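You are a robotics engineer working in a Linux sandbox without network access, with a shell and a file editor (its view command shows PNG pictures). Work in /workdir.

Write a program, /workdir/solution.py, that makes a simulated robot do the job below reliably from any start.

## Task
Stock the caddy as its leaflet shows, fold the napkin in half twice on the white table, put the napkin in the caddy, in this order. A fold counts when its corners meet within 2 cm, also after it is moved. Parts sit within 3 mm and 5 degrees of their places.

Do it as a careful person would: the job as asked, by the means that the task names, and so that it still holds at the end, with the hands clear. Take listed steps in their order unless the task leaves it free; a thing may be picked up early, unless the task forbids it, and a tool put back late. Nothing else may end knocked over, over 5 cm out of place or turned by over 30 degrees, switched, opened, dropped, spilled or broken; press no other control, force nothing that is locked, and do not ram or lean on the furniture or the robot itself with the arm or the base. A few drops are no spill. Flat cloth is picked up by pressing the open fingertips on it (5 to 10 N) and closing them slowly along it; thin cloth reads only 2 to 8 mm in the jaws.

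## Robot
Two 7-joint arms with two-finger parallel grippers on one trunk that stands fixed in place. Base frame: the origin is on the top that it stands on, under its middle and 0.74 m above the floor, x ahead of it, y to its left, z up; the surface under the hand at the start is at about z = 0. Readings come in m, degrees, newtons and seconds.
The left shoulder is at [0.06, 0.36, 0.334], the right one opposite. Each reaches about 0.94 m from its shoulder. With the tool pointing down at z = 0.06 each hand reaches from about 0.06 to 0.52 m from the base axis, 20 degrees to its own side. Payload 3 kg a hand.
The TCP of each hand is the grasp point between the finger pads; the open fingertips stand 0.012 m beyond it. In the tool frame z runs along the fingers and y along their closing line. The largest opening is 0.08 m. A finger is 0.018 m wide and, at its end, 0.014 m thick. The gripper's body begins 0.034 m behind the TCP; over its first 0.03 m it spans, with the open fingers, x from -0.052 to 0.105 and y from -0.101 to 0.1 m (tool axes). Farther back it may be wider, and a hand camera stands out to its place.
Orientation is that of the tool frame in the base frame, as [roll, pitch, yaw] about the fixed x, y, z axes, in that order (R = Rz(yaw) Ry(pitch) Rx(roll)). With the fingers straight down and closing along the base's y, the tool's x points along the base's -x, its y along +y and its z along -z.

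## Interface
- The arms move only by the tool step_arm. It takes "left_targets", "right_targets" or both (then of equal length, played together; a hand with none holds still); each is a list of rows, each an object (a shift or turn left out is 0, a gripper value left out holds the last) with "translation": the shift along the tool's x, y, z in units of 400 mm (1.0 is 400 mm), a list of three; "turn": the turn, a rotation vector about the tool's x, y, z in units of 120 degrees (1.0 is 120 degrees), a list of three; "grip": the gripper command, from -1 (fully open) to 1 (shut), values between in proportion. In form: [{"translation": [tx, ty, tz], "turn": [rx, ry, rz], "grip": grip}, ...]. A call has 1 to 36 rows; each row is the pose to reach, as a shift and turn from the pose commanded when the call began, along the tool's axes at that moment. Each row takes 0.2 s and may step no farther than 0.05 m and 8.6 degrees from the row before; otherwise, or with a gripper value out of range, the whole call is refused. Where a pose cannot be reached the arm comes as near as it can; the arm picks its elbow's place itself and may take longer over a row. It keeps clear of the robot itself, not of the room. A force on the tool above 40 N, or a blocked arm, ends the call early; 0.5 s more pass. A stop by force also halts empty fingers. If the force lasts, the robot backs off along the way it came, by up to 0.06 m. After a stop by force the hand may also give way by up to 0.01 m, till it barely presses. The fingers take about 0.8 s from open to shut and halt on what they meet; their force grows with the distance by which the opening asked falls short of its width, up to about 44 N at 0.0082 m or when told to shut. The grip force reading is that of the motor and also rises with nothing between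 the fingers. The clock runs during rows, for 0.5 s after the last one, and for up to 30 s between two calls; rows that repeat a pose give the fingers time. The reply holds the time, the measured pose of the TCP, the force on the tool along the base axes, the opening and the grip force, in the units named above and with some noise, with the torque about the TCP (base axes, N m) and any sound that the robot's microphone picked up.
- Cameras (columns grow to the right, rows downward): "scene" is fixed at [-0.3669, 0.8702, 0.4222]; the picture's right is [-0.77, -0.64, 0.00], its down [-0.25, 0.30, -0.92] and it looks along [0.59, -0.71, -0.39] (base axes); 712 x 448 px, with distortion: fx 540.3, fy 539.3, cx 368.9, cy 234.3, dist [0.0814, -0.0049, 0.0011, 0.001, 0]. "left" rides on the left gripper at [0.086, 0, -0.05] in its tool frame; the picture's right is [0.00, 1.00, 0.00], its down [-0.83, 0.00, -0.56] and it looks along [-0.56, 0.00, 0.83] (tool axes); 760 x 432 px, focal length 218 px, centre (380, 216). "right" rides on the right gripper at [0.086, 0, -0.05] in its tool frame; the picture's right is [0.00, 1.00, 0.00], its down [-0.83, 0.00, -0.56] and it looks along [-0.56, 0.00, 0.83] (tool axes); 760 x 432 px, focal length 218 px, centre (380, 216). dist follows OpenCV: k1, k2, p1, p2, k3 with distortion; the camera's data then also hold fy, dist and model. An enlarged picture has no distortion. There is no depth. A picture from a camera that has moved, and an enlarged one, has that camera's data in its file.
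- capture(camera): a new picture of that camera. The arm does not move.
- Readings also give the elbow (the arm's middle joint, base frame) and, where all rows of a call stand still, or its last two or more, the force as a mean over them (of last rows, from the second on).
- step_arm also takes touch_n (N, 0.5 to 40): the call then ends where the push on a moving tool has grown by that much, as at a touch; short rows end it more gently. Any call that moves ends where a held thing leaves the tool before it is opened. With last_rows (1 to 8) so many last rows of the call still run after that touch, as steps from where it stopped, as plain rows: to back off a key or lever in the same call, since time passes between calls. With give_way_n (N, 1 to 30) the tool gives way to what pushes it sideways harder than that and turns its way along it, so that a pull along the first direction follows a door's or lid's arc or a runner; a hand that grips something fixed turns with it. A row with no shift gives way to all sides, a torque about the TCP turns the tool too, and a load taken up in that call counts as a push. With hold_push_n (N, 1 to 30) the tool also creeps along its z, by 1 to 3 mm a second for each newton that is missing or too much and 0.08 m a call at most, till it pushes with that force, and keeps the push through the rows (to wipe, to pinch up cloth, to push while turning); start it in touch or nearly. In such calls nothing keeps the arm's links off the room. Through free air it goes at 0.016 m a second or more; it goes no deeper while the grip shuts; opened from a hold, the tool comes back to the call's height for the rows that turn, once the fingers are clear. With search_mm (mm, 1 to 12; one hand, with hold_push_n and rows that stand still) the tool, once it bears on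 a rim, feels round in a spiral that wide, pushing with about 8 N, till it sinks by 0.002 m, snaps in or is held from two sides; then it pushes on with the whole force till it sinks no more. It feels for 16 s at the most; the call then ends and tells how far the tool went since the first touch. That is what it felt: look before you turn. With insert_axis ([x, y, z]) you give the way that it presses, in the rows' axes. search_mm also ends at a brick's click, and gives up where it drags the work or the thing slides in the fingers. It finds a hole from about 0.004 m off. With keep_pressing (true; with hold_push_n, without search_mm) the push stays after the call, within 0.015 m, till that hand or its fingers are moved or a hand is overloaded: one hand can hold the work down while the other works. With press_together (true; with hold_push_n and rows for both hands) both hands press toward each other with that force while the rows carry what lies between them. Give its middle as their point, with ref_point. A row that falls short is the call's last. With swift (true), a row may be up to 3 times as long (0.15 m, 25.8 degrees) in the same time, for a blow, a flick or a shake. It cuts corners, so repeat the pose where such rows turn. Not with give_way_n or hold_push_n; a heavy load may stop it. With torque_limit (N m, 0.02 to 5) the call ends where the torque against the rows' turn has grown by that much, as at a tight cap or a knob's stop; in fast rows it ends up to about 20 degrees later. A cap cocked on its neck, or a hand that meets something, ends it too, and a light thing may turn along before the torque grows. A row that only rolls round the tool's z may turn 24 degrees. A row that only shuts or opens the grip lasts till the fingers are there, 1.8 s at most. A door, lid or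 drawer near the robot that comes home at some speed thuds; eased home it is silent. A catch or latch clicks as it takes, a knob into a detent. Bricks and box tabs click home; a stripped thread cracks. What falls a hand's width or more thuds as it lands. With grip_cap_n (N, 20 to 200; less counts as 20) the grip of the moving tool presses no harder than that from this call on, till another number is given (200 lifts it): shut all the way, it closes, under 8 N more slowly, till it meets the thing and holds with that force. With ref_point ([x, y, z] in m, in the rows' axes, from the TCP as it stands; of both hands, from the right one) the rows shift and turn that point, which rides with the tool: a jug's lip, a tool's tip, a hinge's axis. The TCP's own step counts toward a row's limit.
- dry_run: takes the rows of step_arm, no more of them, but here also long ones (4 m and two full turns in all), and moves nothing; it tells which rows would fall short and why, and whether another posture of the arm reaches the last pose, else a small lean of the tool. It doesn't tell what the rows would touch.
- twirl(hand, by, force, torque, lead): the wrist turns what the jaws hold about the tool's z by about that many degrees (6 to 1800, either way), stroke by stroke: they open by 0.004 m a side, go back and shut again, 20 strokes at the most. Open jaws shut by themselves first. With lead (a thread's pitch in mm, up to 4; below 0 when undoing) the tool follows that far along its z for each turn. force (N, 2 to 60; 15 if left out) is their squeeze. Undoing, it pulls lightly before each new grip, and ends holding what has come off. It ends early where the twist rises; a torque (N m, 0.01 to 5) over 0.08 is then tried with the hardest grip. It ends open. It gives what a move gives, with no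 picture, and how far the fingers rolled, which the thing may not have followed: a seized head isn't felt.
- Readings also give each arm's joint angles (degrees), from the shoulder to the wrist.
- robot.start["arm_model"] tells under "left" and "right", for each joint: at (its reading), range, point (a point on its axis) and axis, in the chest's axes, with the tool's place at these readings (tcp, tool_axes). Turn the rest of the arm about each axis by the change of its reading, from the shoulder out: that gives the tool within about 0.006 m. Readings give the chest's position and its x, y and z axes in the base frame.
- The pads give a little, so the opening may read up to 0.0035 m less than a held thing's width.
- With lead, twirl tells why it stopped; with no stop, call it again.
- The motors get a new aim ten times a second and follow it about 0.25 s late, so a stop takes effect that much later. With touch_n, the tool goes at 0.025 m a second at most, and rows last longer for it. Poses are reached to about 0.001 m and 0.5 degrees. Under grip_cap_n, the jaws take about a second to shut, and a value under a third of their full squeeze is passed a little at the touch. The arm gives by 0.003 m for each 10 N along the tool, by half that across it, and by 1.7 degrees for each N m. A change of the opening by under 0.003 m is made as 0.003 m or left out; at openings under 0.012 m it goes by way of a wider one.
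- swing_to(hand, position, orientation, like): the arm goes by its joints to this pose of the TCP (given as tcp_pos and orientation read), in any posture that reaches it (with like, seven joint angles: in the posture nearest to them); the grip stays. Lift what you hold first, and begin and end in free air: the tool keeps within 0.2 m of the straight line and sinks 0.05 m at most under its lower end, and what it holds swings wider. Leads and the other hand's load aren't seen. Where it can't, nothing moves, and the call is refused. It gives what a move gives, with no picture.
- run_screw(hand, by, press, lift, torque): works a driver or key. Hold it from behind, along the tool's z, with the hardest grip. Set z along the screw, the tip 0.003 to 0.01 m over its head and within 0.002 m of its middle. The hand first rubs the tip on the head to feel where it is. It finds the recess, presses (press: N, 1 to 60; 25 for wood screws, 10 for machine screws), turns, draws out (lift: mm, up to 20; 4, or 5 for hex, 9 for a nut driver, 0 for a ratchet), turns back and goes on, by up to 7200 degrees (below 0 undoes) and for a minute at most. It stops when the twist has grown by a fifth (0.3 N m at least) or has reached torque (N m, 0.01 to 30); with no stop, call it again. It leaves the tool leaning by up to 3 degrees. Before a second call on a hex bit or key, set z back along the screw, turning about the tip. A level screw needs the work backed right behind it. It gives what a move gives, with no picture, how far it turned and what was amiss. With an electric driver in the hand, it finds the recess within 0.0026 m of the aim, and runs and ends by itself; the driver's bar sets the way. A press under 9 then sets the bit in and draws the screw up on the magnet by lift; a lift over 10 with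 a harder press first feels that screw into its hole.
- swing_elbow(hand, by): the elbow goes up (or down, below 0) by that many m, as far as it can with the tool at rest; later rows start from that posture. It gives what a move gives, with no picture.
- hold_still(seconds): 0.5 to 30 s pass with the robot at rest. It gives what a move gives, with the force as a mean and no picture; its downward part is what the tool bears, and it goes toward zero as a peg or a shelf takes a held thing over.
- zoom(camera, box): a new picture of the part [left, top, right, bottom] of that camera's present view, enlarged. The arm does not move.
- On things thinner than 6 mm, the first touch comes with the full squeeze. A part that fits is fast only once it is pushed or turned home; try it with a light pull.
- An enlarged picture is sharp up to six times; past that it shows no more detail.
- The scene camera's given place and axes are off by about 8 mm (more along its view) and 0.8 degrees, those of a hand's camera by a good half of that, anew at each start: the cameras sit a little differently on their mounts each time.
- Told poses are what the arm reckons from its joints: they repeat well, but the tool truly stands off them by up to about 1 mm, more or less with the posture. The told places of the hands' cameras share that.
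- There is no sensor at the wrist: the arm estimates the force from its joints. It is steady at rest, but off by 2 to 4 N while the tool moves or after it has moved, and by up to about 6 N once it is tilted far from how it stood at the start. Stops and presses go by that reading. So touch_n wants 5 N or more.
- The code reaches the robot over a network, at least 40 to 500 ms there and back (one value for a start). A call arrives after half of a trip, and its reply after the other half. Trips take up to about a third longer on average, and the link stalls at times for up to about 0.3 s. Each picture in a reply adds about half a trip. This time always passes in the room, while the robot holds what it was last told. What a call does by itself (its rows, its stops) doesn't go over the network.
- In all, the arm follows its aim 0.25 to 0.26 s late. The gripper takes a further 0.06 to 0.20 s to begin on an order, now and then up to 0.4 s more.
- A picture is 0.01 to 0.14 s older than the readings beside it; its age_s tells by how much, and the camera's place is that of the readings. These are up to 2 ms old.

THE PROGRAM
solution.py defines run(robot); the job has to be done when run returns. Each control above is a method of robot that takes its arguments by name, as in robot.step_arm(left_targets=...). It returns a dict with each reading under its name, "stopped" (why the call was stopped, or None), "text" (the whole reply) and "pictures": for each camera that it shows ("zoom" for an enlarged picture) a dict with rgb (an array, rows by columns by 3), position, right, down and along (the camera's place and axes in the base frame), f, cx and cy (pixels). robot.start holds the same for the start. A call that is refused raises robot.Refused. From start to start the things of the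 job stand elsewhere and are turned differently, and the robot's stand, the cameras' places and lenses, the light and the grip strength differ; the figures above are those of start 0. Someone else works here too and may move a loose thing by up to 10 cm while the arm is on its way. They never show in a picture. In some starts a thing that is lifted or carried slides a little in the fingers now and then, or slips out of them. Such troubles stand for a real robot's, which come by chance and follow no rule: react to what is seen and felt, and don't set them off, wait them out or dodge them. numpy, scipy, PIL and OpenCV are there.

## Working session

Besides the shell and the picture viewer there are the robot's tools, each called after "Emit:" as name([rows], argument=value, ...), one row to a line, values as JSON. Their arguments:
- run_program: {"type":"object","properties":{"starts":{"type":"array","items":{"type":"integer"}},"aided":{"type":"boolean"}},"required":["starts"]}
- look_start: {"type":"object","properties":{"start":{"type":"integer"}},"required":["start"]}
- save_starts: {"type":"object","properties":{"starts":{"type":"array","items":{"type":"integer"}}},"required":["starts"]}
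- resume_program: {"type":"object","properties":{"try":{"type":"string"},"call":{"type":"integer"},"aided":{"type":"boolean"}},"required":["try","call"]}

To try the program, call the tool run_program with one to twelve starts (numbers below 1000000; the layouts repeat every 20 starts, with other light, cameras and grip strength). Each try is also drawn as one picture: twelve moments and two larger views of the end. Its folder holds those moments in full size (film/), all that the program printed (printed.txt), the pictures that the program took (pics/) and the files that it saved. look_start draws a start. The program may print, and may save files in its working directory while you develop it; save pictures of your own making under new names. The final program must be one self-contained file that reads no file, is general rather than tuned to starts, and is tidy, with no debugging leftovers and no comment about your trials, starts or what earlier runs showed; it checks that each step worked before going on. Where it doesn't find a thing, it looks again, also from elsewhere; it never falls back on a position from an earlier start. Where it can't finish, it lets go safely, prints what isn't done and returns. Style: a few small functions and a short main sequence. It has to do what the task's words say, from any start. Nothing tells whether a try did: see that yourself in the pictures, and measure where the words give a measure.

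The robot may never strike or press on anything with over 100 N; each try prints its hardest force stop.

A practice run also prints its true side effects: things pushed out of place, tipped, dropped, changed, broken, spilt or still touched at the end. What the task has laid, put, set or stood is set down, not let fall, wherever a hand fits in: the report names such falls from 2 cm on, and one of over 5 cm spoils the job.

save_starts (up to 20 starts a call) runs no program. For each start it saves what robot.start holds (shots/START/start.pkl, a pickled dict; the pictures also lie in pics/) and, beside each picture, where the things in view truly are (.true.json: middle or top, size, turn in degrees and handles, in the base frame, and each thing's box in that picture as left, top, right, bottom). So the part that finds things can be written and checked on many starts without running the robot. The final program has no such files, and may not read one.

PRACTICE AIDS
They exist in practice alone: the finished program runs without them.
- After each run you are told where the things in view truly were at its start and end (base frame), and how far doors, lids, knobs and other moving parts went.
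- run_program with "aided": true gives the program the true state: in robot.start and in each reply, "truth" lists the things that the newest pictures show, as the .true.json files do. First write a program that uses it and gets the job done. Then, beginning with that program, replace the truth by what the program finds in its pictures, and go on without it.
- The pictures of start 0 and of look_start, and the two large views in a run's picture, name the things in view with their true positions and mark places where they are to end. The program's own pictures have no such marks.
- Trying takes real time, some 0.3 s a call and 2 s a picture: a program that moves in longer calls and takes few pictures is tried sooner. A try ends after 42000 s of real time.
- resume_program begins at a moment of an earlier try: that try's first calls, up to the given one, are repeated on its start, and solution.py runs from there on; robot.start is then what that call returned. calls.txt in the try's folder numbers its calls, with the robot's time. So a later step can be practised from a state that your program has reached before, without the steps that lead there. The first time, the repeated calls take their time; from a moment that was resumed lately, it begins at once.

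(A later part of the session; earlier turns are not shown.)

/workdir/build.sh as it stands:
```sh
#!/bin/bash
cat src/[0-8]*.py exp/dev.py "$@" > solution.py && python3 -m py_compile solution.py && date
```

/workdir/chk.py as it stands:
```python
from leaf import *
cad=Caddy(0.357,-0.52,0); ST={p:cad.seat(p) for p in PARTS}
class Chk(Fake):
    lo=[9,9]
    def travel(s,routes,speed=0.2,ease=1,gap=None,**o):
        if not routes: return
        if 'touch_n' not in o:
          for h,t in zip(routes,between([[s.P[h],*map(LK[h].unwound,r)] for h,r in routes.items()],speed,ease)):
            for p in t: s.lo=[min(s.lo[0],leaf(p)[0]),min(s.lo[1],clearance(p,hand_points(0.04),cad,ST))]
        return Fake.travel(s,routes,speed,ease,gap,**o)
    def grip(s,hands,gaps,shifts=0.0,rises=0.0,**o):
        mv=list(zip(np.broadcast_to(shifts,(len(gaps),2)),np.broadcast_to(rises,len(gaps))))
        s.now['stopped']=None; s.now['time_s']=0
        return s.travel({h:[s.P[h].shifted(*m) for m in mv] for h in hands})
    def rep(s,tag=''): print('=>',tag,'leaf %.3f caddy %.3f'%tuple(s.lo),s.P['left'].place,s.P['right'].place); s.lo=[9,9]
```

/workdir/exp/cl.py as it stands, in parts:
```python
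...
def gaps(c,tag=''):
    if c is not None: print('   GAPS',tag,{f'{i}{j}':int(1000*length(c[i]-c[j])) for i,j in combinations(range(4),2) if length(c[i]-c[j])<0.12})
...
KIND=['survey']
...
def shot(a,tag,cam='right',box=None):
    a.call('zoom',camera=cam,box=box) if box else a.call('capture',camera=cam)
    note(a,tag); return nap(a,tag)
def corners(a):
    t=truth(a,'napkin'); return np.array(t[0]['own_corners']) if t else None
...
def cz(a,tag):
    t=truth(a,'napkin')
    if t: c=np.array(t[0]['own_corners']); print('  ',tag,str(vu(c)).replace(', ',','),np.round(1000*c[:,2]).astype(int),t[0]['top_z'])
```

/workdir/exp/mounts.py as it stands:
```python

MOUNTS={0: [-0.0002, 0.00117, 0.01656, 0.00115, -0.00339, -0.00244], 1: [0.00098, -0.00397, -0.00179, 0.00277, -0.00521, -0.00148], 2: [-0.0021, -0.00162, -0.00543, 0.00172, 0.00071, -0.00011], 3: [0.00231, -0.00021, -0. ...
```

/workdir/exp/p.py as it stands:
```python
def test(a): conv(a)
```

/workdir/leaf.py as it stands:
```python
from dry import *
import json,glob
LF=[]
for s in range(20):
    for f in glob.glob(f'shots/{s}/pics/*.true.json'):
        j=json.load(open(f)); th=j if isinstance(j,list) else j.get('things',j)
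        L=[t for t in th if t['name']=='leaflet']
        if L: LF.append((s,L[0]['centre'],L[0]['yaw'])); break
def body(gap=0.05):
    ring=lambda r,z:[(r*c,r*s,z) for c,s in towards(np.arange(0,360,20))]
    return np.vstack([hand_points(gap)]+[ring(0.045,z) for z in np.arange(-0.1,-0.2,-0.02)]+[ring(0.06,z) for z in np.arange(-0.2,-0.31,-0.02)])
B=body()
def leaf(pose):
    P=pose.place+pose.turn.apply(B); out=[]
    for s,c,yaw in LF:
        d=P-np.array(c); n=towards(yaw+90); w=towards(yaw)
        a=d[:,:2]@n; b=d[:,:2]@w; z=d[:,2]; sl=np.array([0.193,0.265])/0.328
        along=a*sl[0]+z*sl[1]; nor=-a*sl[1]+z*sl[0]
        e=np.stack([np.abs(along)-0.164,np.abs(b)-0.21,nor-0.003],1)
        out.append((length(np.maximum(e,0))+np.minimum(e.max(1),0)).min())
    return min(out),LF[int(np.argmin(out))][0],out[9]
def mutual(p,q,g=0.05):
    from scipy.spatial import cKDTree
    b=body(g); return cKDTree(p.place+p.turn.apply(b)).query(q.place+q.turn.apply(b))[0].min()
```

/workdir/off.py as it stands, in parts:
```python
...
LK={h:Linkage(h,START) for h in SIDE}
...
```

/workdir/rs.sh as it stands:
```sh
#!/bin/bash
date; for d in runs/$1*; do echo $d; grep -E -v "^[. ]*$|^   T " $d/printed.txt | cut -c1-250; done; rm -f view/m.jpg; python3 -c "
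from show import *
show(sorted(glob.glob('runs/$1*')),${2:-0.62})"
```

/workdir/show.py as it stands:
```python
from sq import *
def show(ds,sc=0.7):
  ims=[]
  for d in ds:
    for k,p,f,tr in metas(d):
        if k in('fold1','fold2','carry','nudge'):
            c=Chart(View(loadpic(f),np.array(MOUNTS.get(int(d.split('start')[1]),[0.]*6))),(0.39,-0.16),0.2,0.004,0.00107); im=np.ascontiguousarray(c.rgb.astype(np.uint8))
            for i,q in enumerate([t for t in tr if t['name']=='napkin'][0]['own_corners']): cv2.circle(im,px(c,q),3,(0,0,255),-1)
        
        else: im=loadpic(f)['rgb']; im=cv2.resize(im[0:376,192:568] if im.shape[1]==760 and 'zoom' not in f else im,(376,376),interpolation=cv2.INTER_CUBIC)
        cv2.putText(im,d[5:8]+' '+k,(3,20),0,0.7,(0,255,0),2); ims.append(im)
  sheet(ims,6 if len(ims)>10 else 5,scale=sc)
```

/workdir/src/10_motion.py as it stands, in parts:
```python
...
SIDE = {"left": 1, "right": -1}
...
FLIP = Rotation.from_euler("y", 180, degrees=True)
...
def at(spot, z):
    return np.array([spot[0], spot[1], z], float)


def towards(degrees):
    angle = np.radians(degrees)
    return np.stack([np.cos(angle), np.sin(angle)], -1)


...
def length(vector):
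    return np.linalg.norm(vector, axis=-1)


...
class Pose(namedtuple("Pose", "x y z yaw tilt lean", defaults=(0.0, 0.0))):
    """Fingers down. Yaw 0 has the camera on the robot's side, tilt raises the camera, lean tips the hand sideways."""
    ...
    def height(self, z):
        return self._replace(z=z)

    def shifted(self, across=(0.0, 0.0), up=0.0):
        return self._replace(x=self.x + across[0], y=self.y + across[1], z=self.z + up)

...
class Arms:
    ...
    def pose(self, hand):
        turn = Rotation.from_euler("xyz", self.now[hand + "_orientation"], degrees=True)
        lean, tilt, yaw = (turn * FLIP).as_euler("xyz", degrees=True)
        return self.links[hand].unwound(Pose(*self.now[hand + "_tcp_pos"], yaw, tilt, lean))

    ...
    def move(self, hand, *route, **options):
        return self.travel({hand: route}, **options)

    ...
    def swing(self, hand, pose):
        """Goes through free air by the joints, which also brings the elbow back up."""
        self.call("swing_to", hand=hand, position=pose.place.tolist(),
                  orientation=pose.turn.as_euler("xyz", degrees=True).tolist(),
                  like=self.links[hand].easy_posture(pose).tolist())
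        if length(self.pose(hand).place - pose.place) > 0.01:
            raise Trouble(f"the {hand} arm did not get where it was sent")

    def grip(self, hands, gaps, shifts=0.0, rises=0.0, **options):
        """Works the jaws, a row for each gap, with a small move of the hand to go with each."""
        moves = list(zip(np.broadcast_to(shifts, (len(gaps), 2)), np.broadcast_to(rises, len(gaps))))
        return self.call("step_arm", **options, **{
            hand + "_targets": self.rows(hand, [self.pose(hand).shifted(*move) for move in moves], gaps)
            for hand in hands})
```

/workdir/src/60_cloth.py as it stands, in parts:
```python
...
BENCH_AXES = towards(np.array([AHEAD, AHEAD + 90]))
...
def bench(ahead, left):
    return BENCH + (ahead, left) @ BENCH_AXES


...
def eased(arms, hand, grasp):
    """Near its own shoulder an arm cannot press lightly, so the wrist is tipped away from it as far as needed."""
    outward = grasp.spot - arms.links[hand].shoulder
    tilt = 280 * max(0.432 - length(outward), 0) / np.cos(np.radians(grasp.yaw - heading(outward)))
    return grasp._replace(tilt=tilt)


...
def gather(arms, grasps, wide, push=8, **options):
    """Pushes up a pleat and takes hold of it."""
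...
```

View /workdir/view/m.jpg

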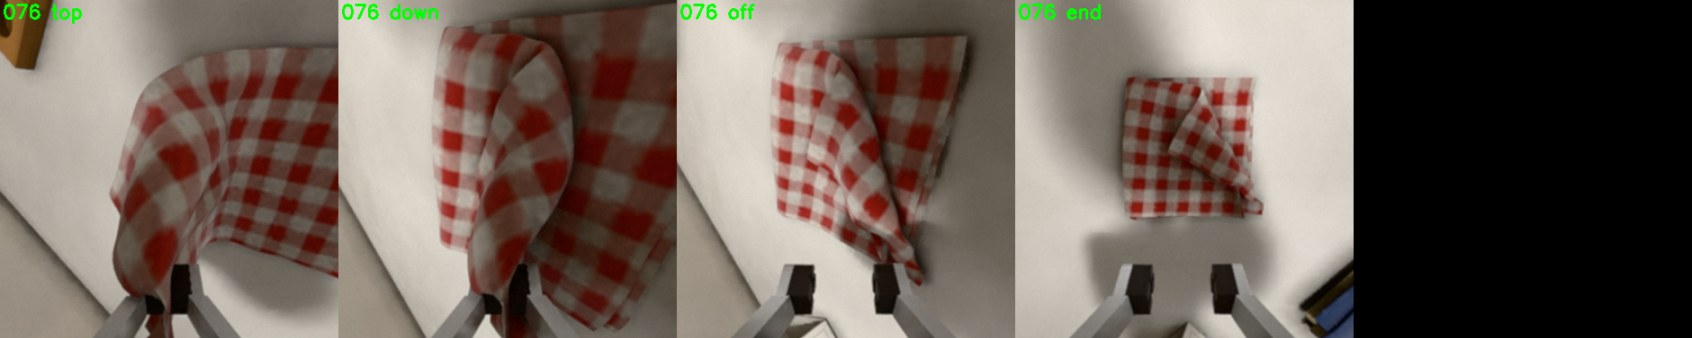

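```bash
cd /workdir
cat off.py | head -20
cat > k1.py <<'E'
from chk import *
V=BENCH_AXES[1]
def rolled(p,bearing,angle):
    lean,tilt,yaw=(Rotation.from_rotvec(at(towards(bearing+90),0)*angle,degrees=True)*p.turn*FLIP).as_euler('xyz',degrees=True)
    return p._replace(yaw=yaw,tilt=tilt,lean=lean)
for du,dv,lean in ((0,0,30),(0,0,0),(0.02,-0.02,30),(0.02,0,30),(0.0,-0.03,30),(0.03,-0.03,20)):
    a=Chk(); a.taut=1
    R=Pose(*bench(-0.07+du,-0.14+dv),0.02,40,0); L=Pose(*bench(0.055+du,-0.14+dv),0.022,40,33)
    a.swing('right',R); a.swing('left',L); print('R rad %.3f'%length(R.spot-LK['right'].shoulder),'L rad %.3f'%length(L.spot-LK['left'].shoulder),a.now['left_joint angles'].round())
    run=0.24
    arc={h:[rolled(p.shifted(run/2*(1-c)*V).height(0.025+0.025*(1-c)/2+0.09*s),130,lean*min(1,(1-c)*0.6)) for c,s in towards(np.arange(30,181,25))] for h,p in (('left',L),('right',R))}
    a.travel(arc); a.travel({h:[t[-1].shifted(0.04*V,0.03)] for h,t in arc.items()}); a.rep(str((du,dv,lean))); print('  mutual %.3f %.3f'%(mutual(L,R),mutual(arc['left'][-1],arc['right'][-1])),np.round(arc['left'][-1],2),a.now['right_joint angles'].round(),a.now['left_joint angles'].round())
E
python3 k1.py
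```

```text
import glob,pickle,json,sys,time
for f in sorted(glob.glob('src/[0-8]*.py')): exec(compile(open(f).read(),f,'exec'))
np.set_printoptions(precision=2,suppress=True,linewidth=200)
START=pickle.load(open('shots/0/start.pkl','rb'))
LK={h:Linkage(h,START) for h in SIDE}
def loadpic(f):
    from PIL import Image
    p={k:(np.array(v) if isinstance(v,list) else v) for k,v in json.load(open(f[:-4]+'.json')).items()}
    p['rgb']=np.array(Image.open(f).convert('RGB'));return p
def metas(d):
    fs={int(f.split('/')[-1].split('_')[0]):f for f in glob.glob(d+'/pics/*.png')}
    L=pickle.load(open(d+'/log.pkl','rb')); pics=[i+1 for i,l in enumerate(L) if l[0] in('zoom','capture')]
    fs=dict(zip(pics,[fs[k] for k in sorted(fs) if k][-len(pics):]))
    return [(kind,part,fs[n],tr) for n,kind,part,tr in pickle.load(open(d+'/meta.pkl','rb'))]
exec(open('exp/mounts.py').read())
def vu(p): return np.round(1000*(np.array(p)[...,:2]-BENCH)@BENCH_AXES.T).astype(int).tolist()
R rad 0.364 L rad 0.725 [43. 60.  3. 73. 37. 56. 61.]
l35/-10 r6/-0 l28/-9 r18/-10 => (0, 0, 30) leaf 0.040 caddy 0.042 [0.33 0.01 0.08] [ 0.24 -0.07  0.08]
  mutual 0.012 0.012 [  0.36  -0.02   0.05  22.01  28.14 -34.54] [ 52.   7.  14. 155. -45.  42.  66.] [ 25.  15.  21. 146. 101.  31. -20.]
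R rad 0.364 L rad 0.725 [43. 60.  3. 73. 37. 56. 61.]
l42/-13 r3/-2 l33/-11 r7/-8 => (0, 0, 0) leaf 0.041 caddy 0.042 [0.33 0.01 0.08] [ 0.24 -0.07  0.08]
  mutual 0.012 0.012 [ 0.36 -0.02  0.05 40.   33.    0.  ] [ 32.   2.  25. 167.  -4.  11.  21.] [ 38.  17.   7. 141.  54.  40.  37.]
R rad 0.391 L rad 0.745 [41. 65.  3. 64. 35. 61. 63.]
l39/-10 r10/-1 l31/-9 r20/-11 => (0.02, -0.02, 30) leaf 0.026 caddy 0.035 [0.36 0.01 0.08] [ 0.26 -0.08  0.08]
  mutual 0.012 0.012 [  0.39  -0.03   0.05  22.01  28.14 -34.54] [ 50.   8.  12. 154. -47.  42.  64.] [ 21.  18.  22. 143.  95.  31. -17.]
R rad 0.381 L rad 0.725 [41. 60.  3. 72. 36. 58. 60.]
l36/-10 r9/-1 l28/-9 r21/-11 => (0.02, 0, 30) leaf 0.023 caddy 0.051 [0.35 0.02 0.08] [ 0.25 -0.06  0.08]
  mutual 0.012 0.012 [  0.37  -0.01   0.05  22.01  28.14 -34.54] [ 53.   9.  12. 152. -45.  43.  65.] [ 23.  15.  20. 146.  97.  32. -19.]
R rad 0.379 L rad 0.755 [43. 67.  3. 61. 34. 61. 65.]
l38/-11 r7/-0 l33/-10 r16/-9 => (0.0, -0.03, 30) leaf 0.045 caddy 0.015 [ 0.35 -0.02  0.08] [ 0.26 -0.1   0.08]
  mutual 0.012 0.012 [  0.38  -0.05   0.05  22.01  28.14 -34.54] [ 46.   5.  15. 157. -49.  40.  65.] [ 22.  19.  24. 141.  97.  29. -17.]
R rad 0.405 L rad 0.755 [41. 68.  3. 58. 34. 63. 64.]
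l37/-11 r11/-2 l34/-10 r18/-9 => (0.03, -0.03, 20) leaf 0.019 caddy 0.037 [0.37 0.   0.08] [ 0.28 -0.08  0.08]
  mutual 0.012 0.012 [  0.4   -0.03   0.05  27.48  30.78 -23.46] [ 39.   6.  15. 156. -44.  31.  56.] [ 26.  18.  17. 140.  76.  31.   5.]
```

```bash
cd /workdir && cat > exp/w10.py <<'E'
V=BENCH_AXES[1]
def rolled(p,bearing,angle):
    lean,tilt,yaw=(Rotation.from_rotvec(at(towards(bearing+90),0)*angle,degrees=True)*p.turn*FLIP).as_euler('xyz',degrees=True)
    return p._replace(yaw=yaw,tilt=tilt,lean=lean)
def both(a,depth=0.043,push=8,top=0.09,z=0.048,lean=30,extra=0.0,v0=-0.184,v1=0.146,ur=-0.069,ul=0.056,out=0.014):
    w=depth+out; v=v0+depth-w/2
    R=eased(a,'right',Pose(*bench(ur,v),0.045,40,0,2)); L=Pose(*bench(ul,v),0.045,40,33,2)
    a.swing('right',R.height(0.1)); a.move('right',R,gap=w)
    gather(a,{'right':R},w,push,pinning=V); cz(a,'R'); shot(a,'R')
    R=a.pose('right')._replace(tilt=0,lean=0,z=0.022); a.move('right',R); cz(a,'R0')
    a.swing('left',L.shifted(0.04*BENCH_AXES[0],0.07)); a.move('left',L,gap=w)
    gather(a,{'left':L},w,push,pinning=V); cz(a,'L'); shot(a,'L','left')
    run=v1-v0-2*depth+extra; L=a.pose('left')._replace(lean=0)
    arc={h:[rolled(p.shifted(run/2*(1-c)*V).height(0.025+(z-0.025)*(1-c)/2+top*s),130,lean*min(1,(1-c)*0.6)) for c,s in towards(np.arange(30,181,25))] for h,p in (('left',L),('right',R))}
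    a.travel(arc,speed=0.12); shot(a,'down'); shot(a,'down','left'); cz(a,'down')
    a.grip(SIDE,[0.015,0.03],np.outer([0.002,0.004],V)); cz(a,'open')
    a.travel({h:[a.pose(h).shifted(0.04*V,0.03)] for h in SIDE},speed=0.1); cz(a,'off')
    a.travel({h:[a.pose(h).height(0.15)] for h in SIDE})
def main(a):
    global CAP
    CAP=1000; a.mount=np.array(MOUNTS[1]); test(a); a.swing('left',Pose(0.43,0.36,0.32,0))
    KIND[0]='fold2'; a.swing('right',Pose(*bench(0.07,0.06),0.17,40,25)); shot(a,'end'); gaps(corners(a),'2'); cz(a,'end')
E
echo "def test(a): both(a)" > exp/p.py; ./build.sh exp/mounts.py exp/cl.py exp/w10.py exp/p.py
```

```text
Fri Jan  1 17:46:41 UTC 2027
```

Emit:
resume_program(try="076_start1", call=79, aided=true)

```text
start 1: the program ran to its end; ended at 215 s after 24 calls; force stops 0; side effects: none; picture: runs/077_start1/film.png
truly, at the start (base frame, m): white salt shaker middle [0.402, -0.447, 0.04], turned 90.0 degrees; black pepper shaker middle [0.402, -0.52, 0.04], turned 90.0 degrees; hot sauce bottle middle [0.402, -0.593, 0.064], turned -90.0 degrees; honey pot middle [0.328, -0.56, 0.031], turned 90.0 degrees; honey pot lid middle [0.328, -0.48, 0.021], turned 90.0 degrees; steel shaker cap middle [0.254, -0.447, 0.014], turned 90.0 degrees; steel shaker cap middle [0.254, -0.52, 0.014], turned 90.0 degrees; black sauce cap middle [0.254, -0.593, 0.015], turned 90.0 degrees; napkin middle [0.411, -0.239, 0.024], its own corners [[0.364, -0.354, 0.004], [0.411, -0.261, 0.001], [0.502, -0.132, 0.001], [0.342, -0.228, 0.006]], 22% lying open; white table top [0.365, -0.085, 0.0], turned -90.0 degrees; caddy top [0.328, -0.52, 0.006], turned -90.0 degrees; wooden table caddy middle [0.357, -0.52, 0.011], turned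 -90.0 degrees; leaflet middle [0.632, 0.268, 0.133], turned -95.0 degrees
truly, at the end (base frame, m): white salt shaker middle [0.402, -0.447, 0.04], turned 90.0 degrees; black pepper shaker middle [0.402, -0.52, 0.04], turned 90.0 degrees; hot sauce bottle middle [0.402, -0.593, 0.064], turned -90.0 degrees; honey pot middle [0.328, -0.56, 0.031], turned 90.0 degrees; honey pot lid middle [0.328, -0.48, 0.021], turned 90.0 degrees; steel shaker cap middle [0.254, -0.447, 0.014], turned 90.0 degrees; steel shaker cap middle [0.254, -0.52, 0.014], turned 90.0 degrees; napkin middle [0.328, -0.096, 0.005], its own corners [[0.361, -0.021, 0.006], [0.35, 0.011, 0.002], [0.338, 0.015, 0.001], [0.332, -0.168, 0.017]], 25% lying open; white table top [0.365, -0.085, 0.0], turned -90.0 degrees; caddy top [0.328, -0.52, 0.006], turned -90.0 degrees; blue shorts middle [0.334, 0.352, 0.04], its own corners (two of the hem, then the upper outer ends) [[0.391, 0.168, 0.034], [0.407, 0.186, 0.042], [0.487, 0.3, 0.033], [0.487, 0.289, 0.042]], the middle of its top edge [0.495, 0.48, 0.048], 33% lying open; folded beige shorts middle [0.346, 0.325, 0.024], turned -89.0 degrees; leaflet middle [0.632, 0.268, 0.133], turned -95.0 degrees; folded grey shorts middle [0.338, 0.322, 0.008], turned -91.0 degrees; green jar lid middle [0.374, 0.593, 0.011], turned 90.0 degrees; red jar lid middle [0.296, 0.593, 0.011], turned 90.0 degrees
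```

```bash
cd /workdir && ./rs.sh 077 0.9
```

```text
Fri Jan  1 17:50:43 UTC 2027
runs/077_start1
   reshut [('right', 0.0042, 2.1)]
   pinch ('right', [-69, -147], 40, 17, 0.0033, 15) 188
   R [[56,-195],[70,132],[64,142],[57,-185]] [2 3 1 1] 0.024
   R0 [[56,-195],[70,132],[64,142],[57,-185]] [2 3 1 1] 0.033
   pinch ('left', [56, -148], 40, 33, 0.0018, 24) 201
   L [[56,-157],[70,130],[64,142],[54,-185]] [1 3 1 1] 0.03
   down [[48,76],[70,130],[64,142],[-58,6]] [29  3  1 20] 0.058
   open [[56,86],[71,131],[64,142],[-58,6]] [ 4  2  1 19] 0.054
   off [[59,100],[71,131],[64,142],[-58,6]] [ 6  2  1 17] 0.029
   GAPS 2 {'01': 34, '02': 43, '12': 12}
   end [[59,100],[71,131],[64,142],[-58,6]] [ 6  2  1 17] 0.029
real 215.34343695640564 17:50:26
```

View /workdir/view/m.jpg

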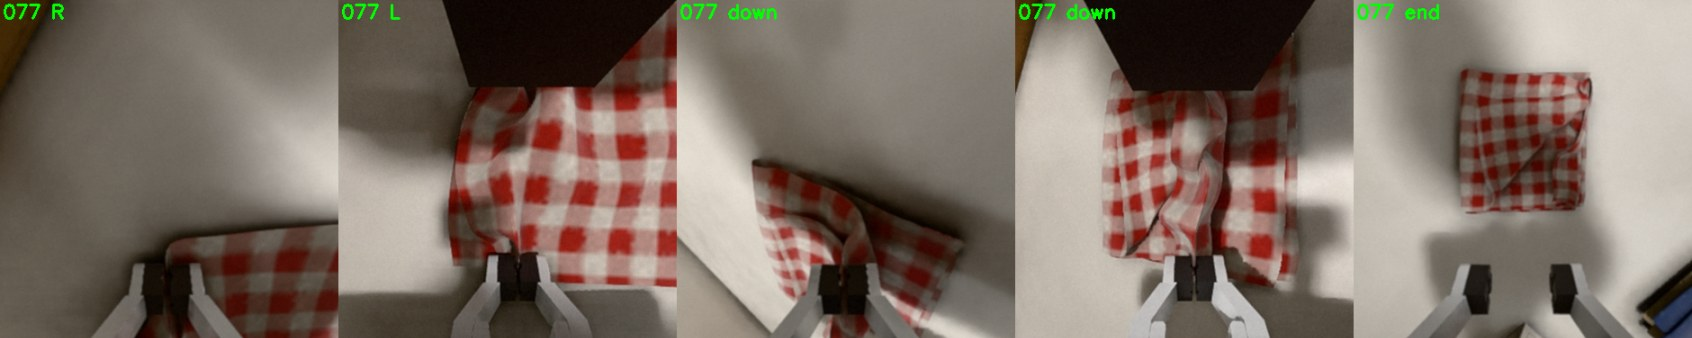

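```bash
cd /workdir; ls; wc -l src/*.py exp/*.py | tail -60; cat build.sh; cat rs.sh; cat ev.sh
```

```text
__pycache__
build.sh
chk.py
cones.py
cs.sh
dry.py
ev.sh
exp
jl.py
k1.py
kin.py
leaf.py
lg.py
mont.py
names.py
off.py
pics
pr.sh
rs.sh
runs
sh.sh
shots
show.py
solution.py
sq.py
src
src_bak_ctx11
st.py
start0
strain.py
sub.py
t1.py
t2.py
t3.py
tools_truth.py
view
viz.py
  227 src/10_motion.py
   79 src/20_sight.py
   52 src/30_parts.py
  106 src/35_partsight.py
  157 src/40_stock.py
   75 src/50_clothsight.py
  391 src/60_cloth.py
   31 exp/cl.py
   47 exp/dev.py
   60 exp/e12.py
   21 exp/e14.py
   23 exp/e15.py
   24 exp/e16.py
   22 exp/e17.py
   21 exp/e18.py
   17 exp/e19.py
   28 exp/e20.py
   24 exp/e21.py
   43 exp/e22.py
   24 exp/e23.py
   88 exp/f2.py
   17 exp/fold.py
    2 exp/mounts.py
    1 exp/p.py
   21 exp/v.py
    9 exp/v_fold2.py
   22 exp/w.py
   22 exp/w10.py
   25 exp/w2.py
   20 exp/w3.py
   15 exp/w4.py
   25 exp/w5.py
   25 exp/w6.py
   20 exp/w7.py
   22 exp/w8.py
   16 exp/w9.py
 1822 total
#!/bin/bash
cat src/[0-8]*.py exp/dev.py "$@" > solution.py && python3 -m py_compile solution.py && date
#!/bin/bash
date; for d in runs/$1*; do echo $d; grep -E -v "^[. ]*$|^   T " $d/printed.txt | cut -c1-250; done; rm -f view/m.jpg; python3 -c "
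from show import *
show(sorted(glob.glob('runs/$1*')),${2:-0.62})"
#!/bin/bash
for d in runs/$1*; do echo -n "== ${d#*start} "; grep -E -v "^[. ]*$|^   T |real|${NO:-XXXX}" $d/printed.txt | sed -E "s/ +/ /g; s/[{}']//g; s/ pinch //; s/left/L/; s/right/R/; s/, /,/g; s/True/T/g; s/False/F/g; s/\(run,[0-9]+\),//; s/TROUBLE the/!/; s/ fingers did not catch the cloth/ miss/; s/ hand cannot pinch the napkin where it lies/ reach/; s/; the commanded.*//" | cut -c1-200 | tr '\n' ';' | cut -c1-${X:-700}; echo; done
```

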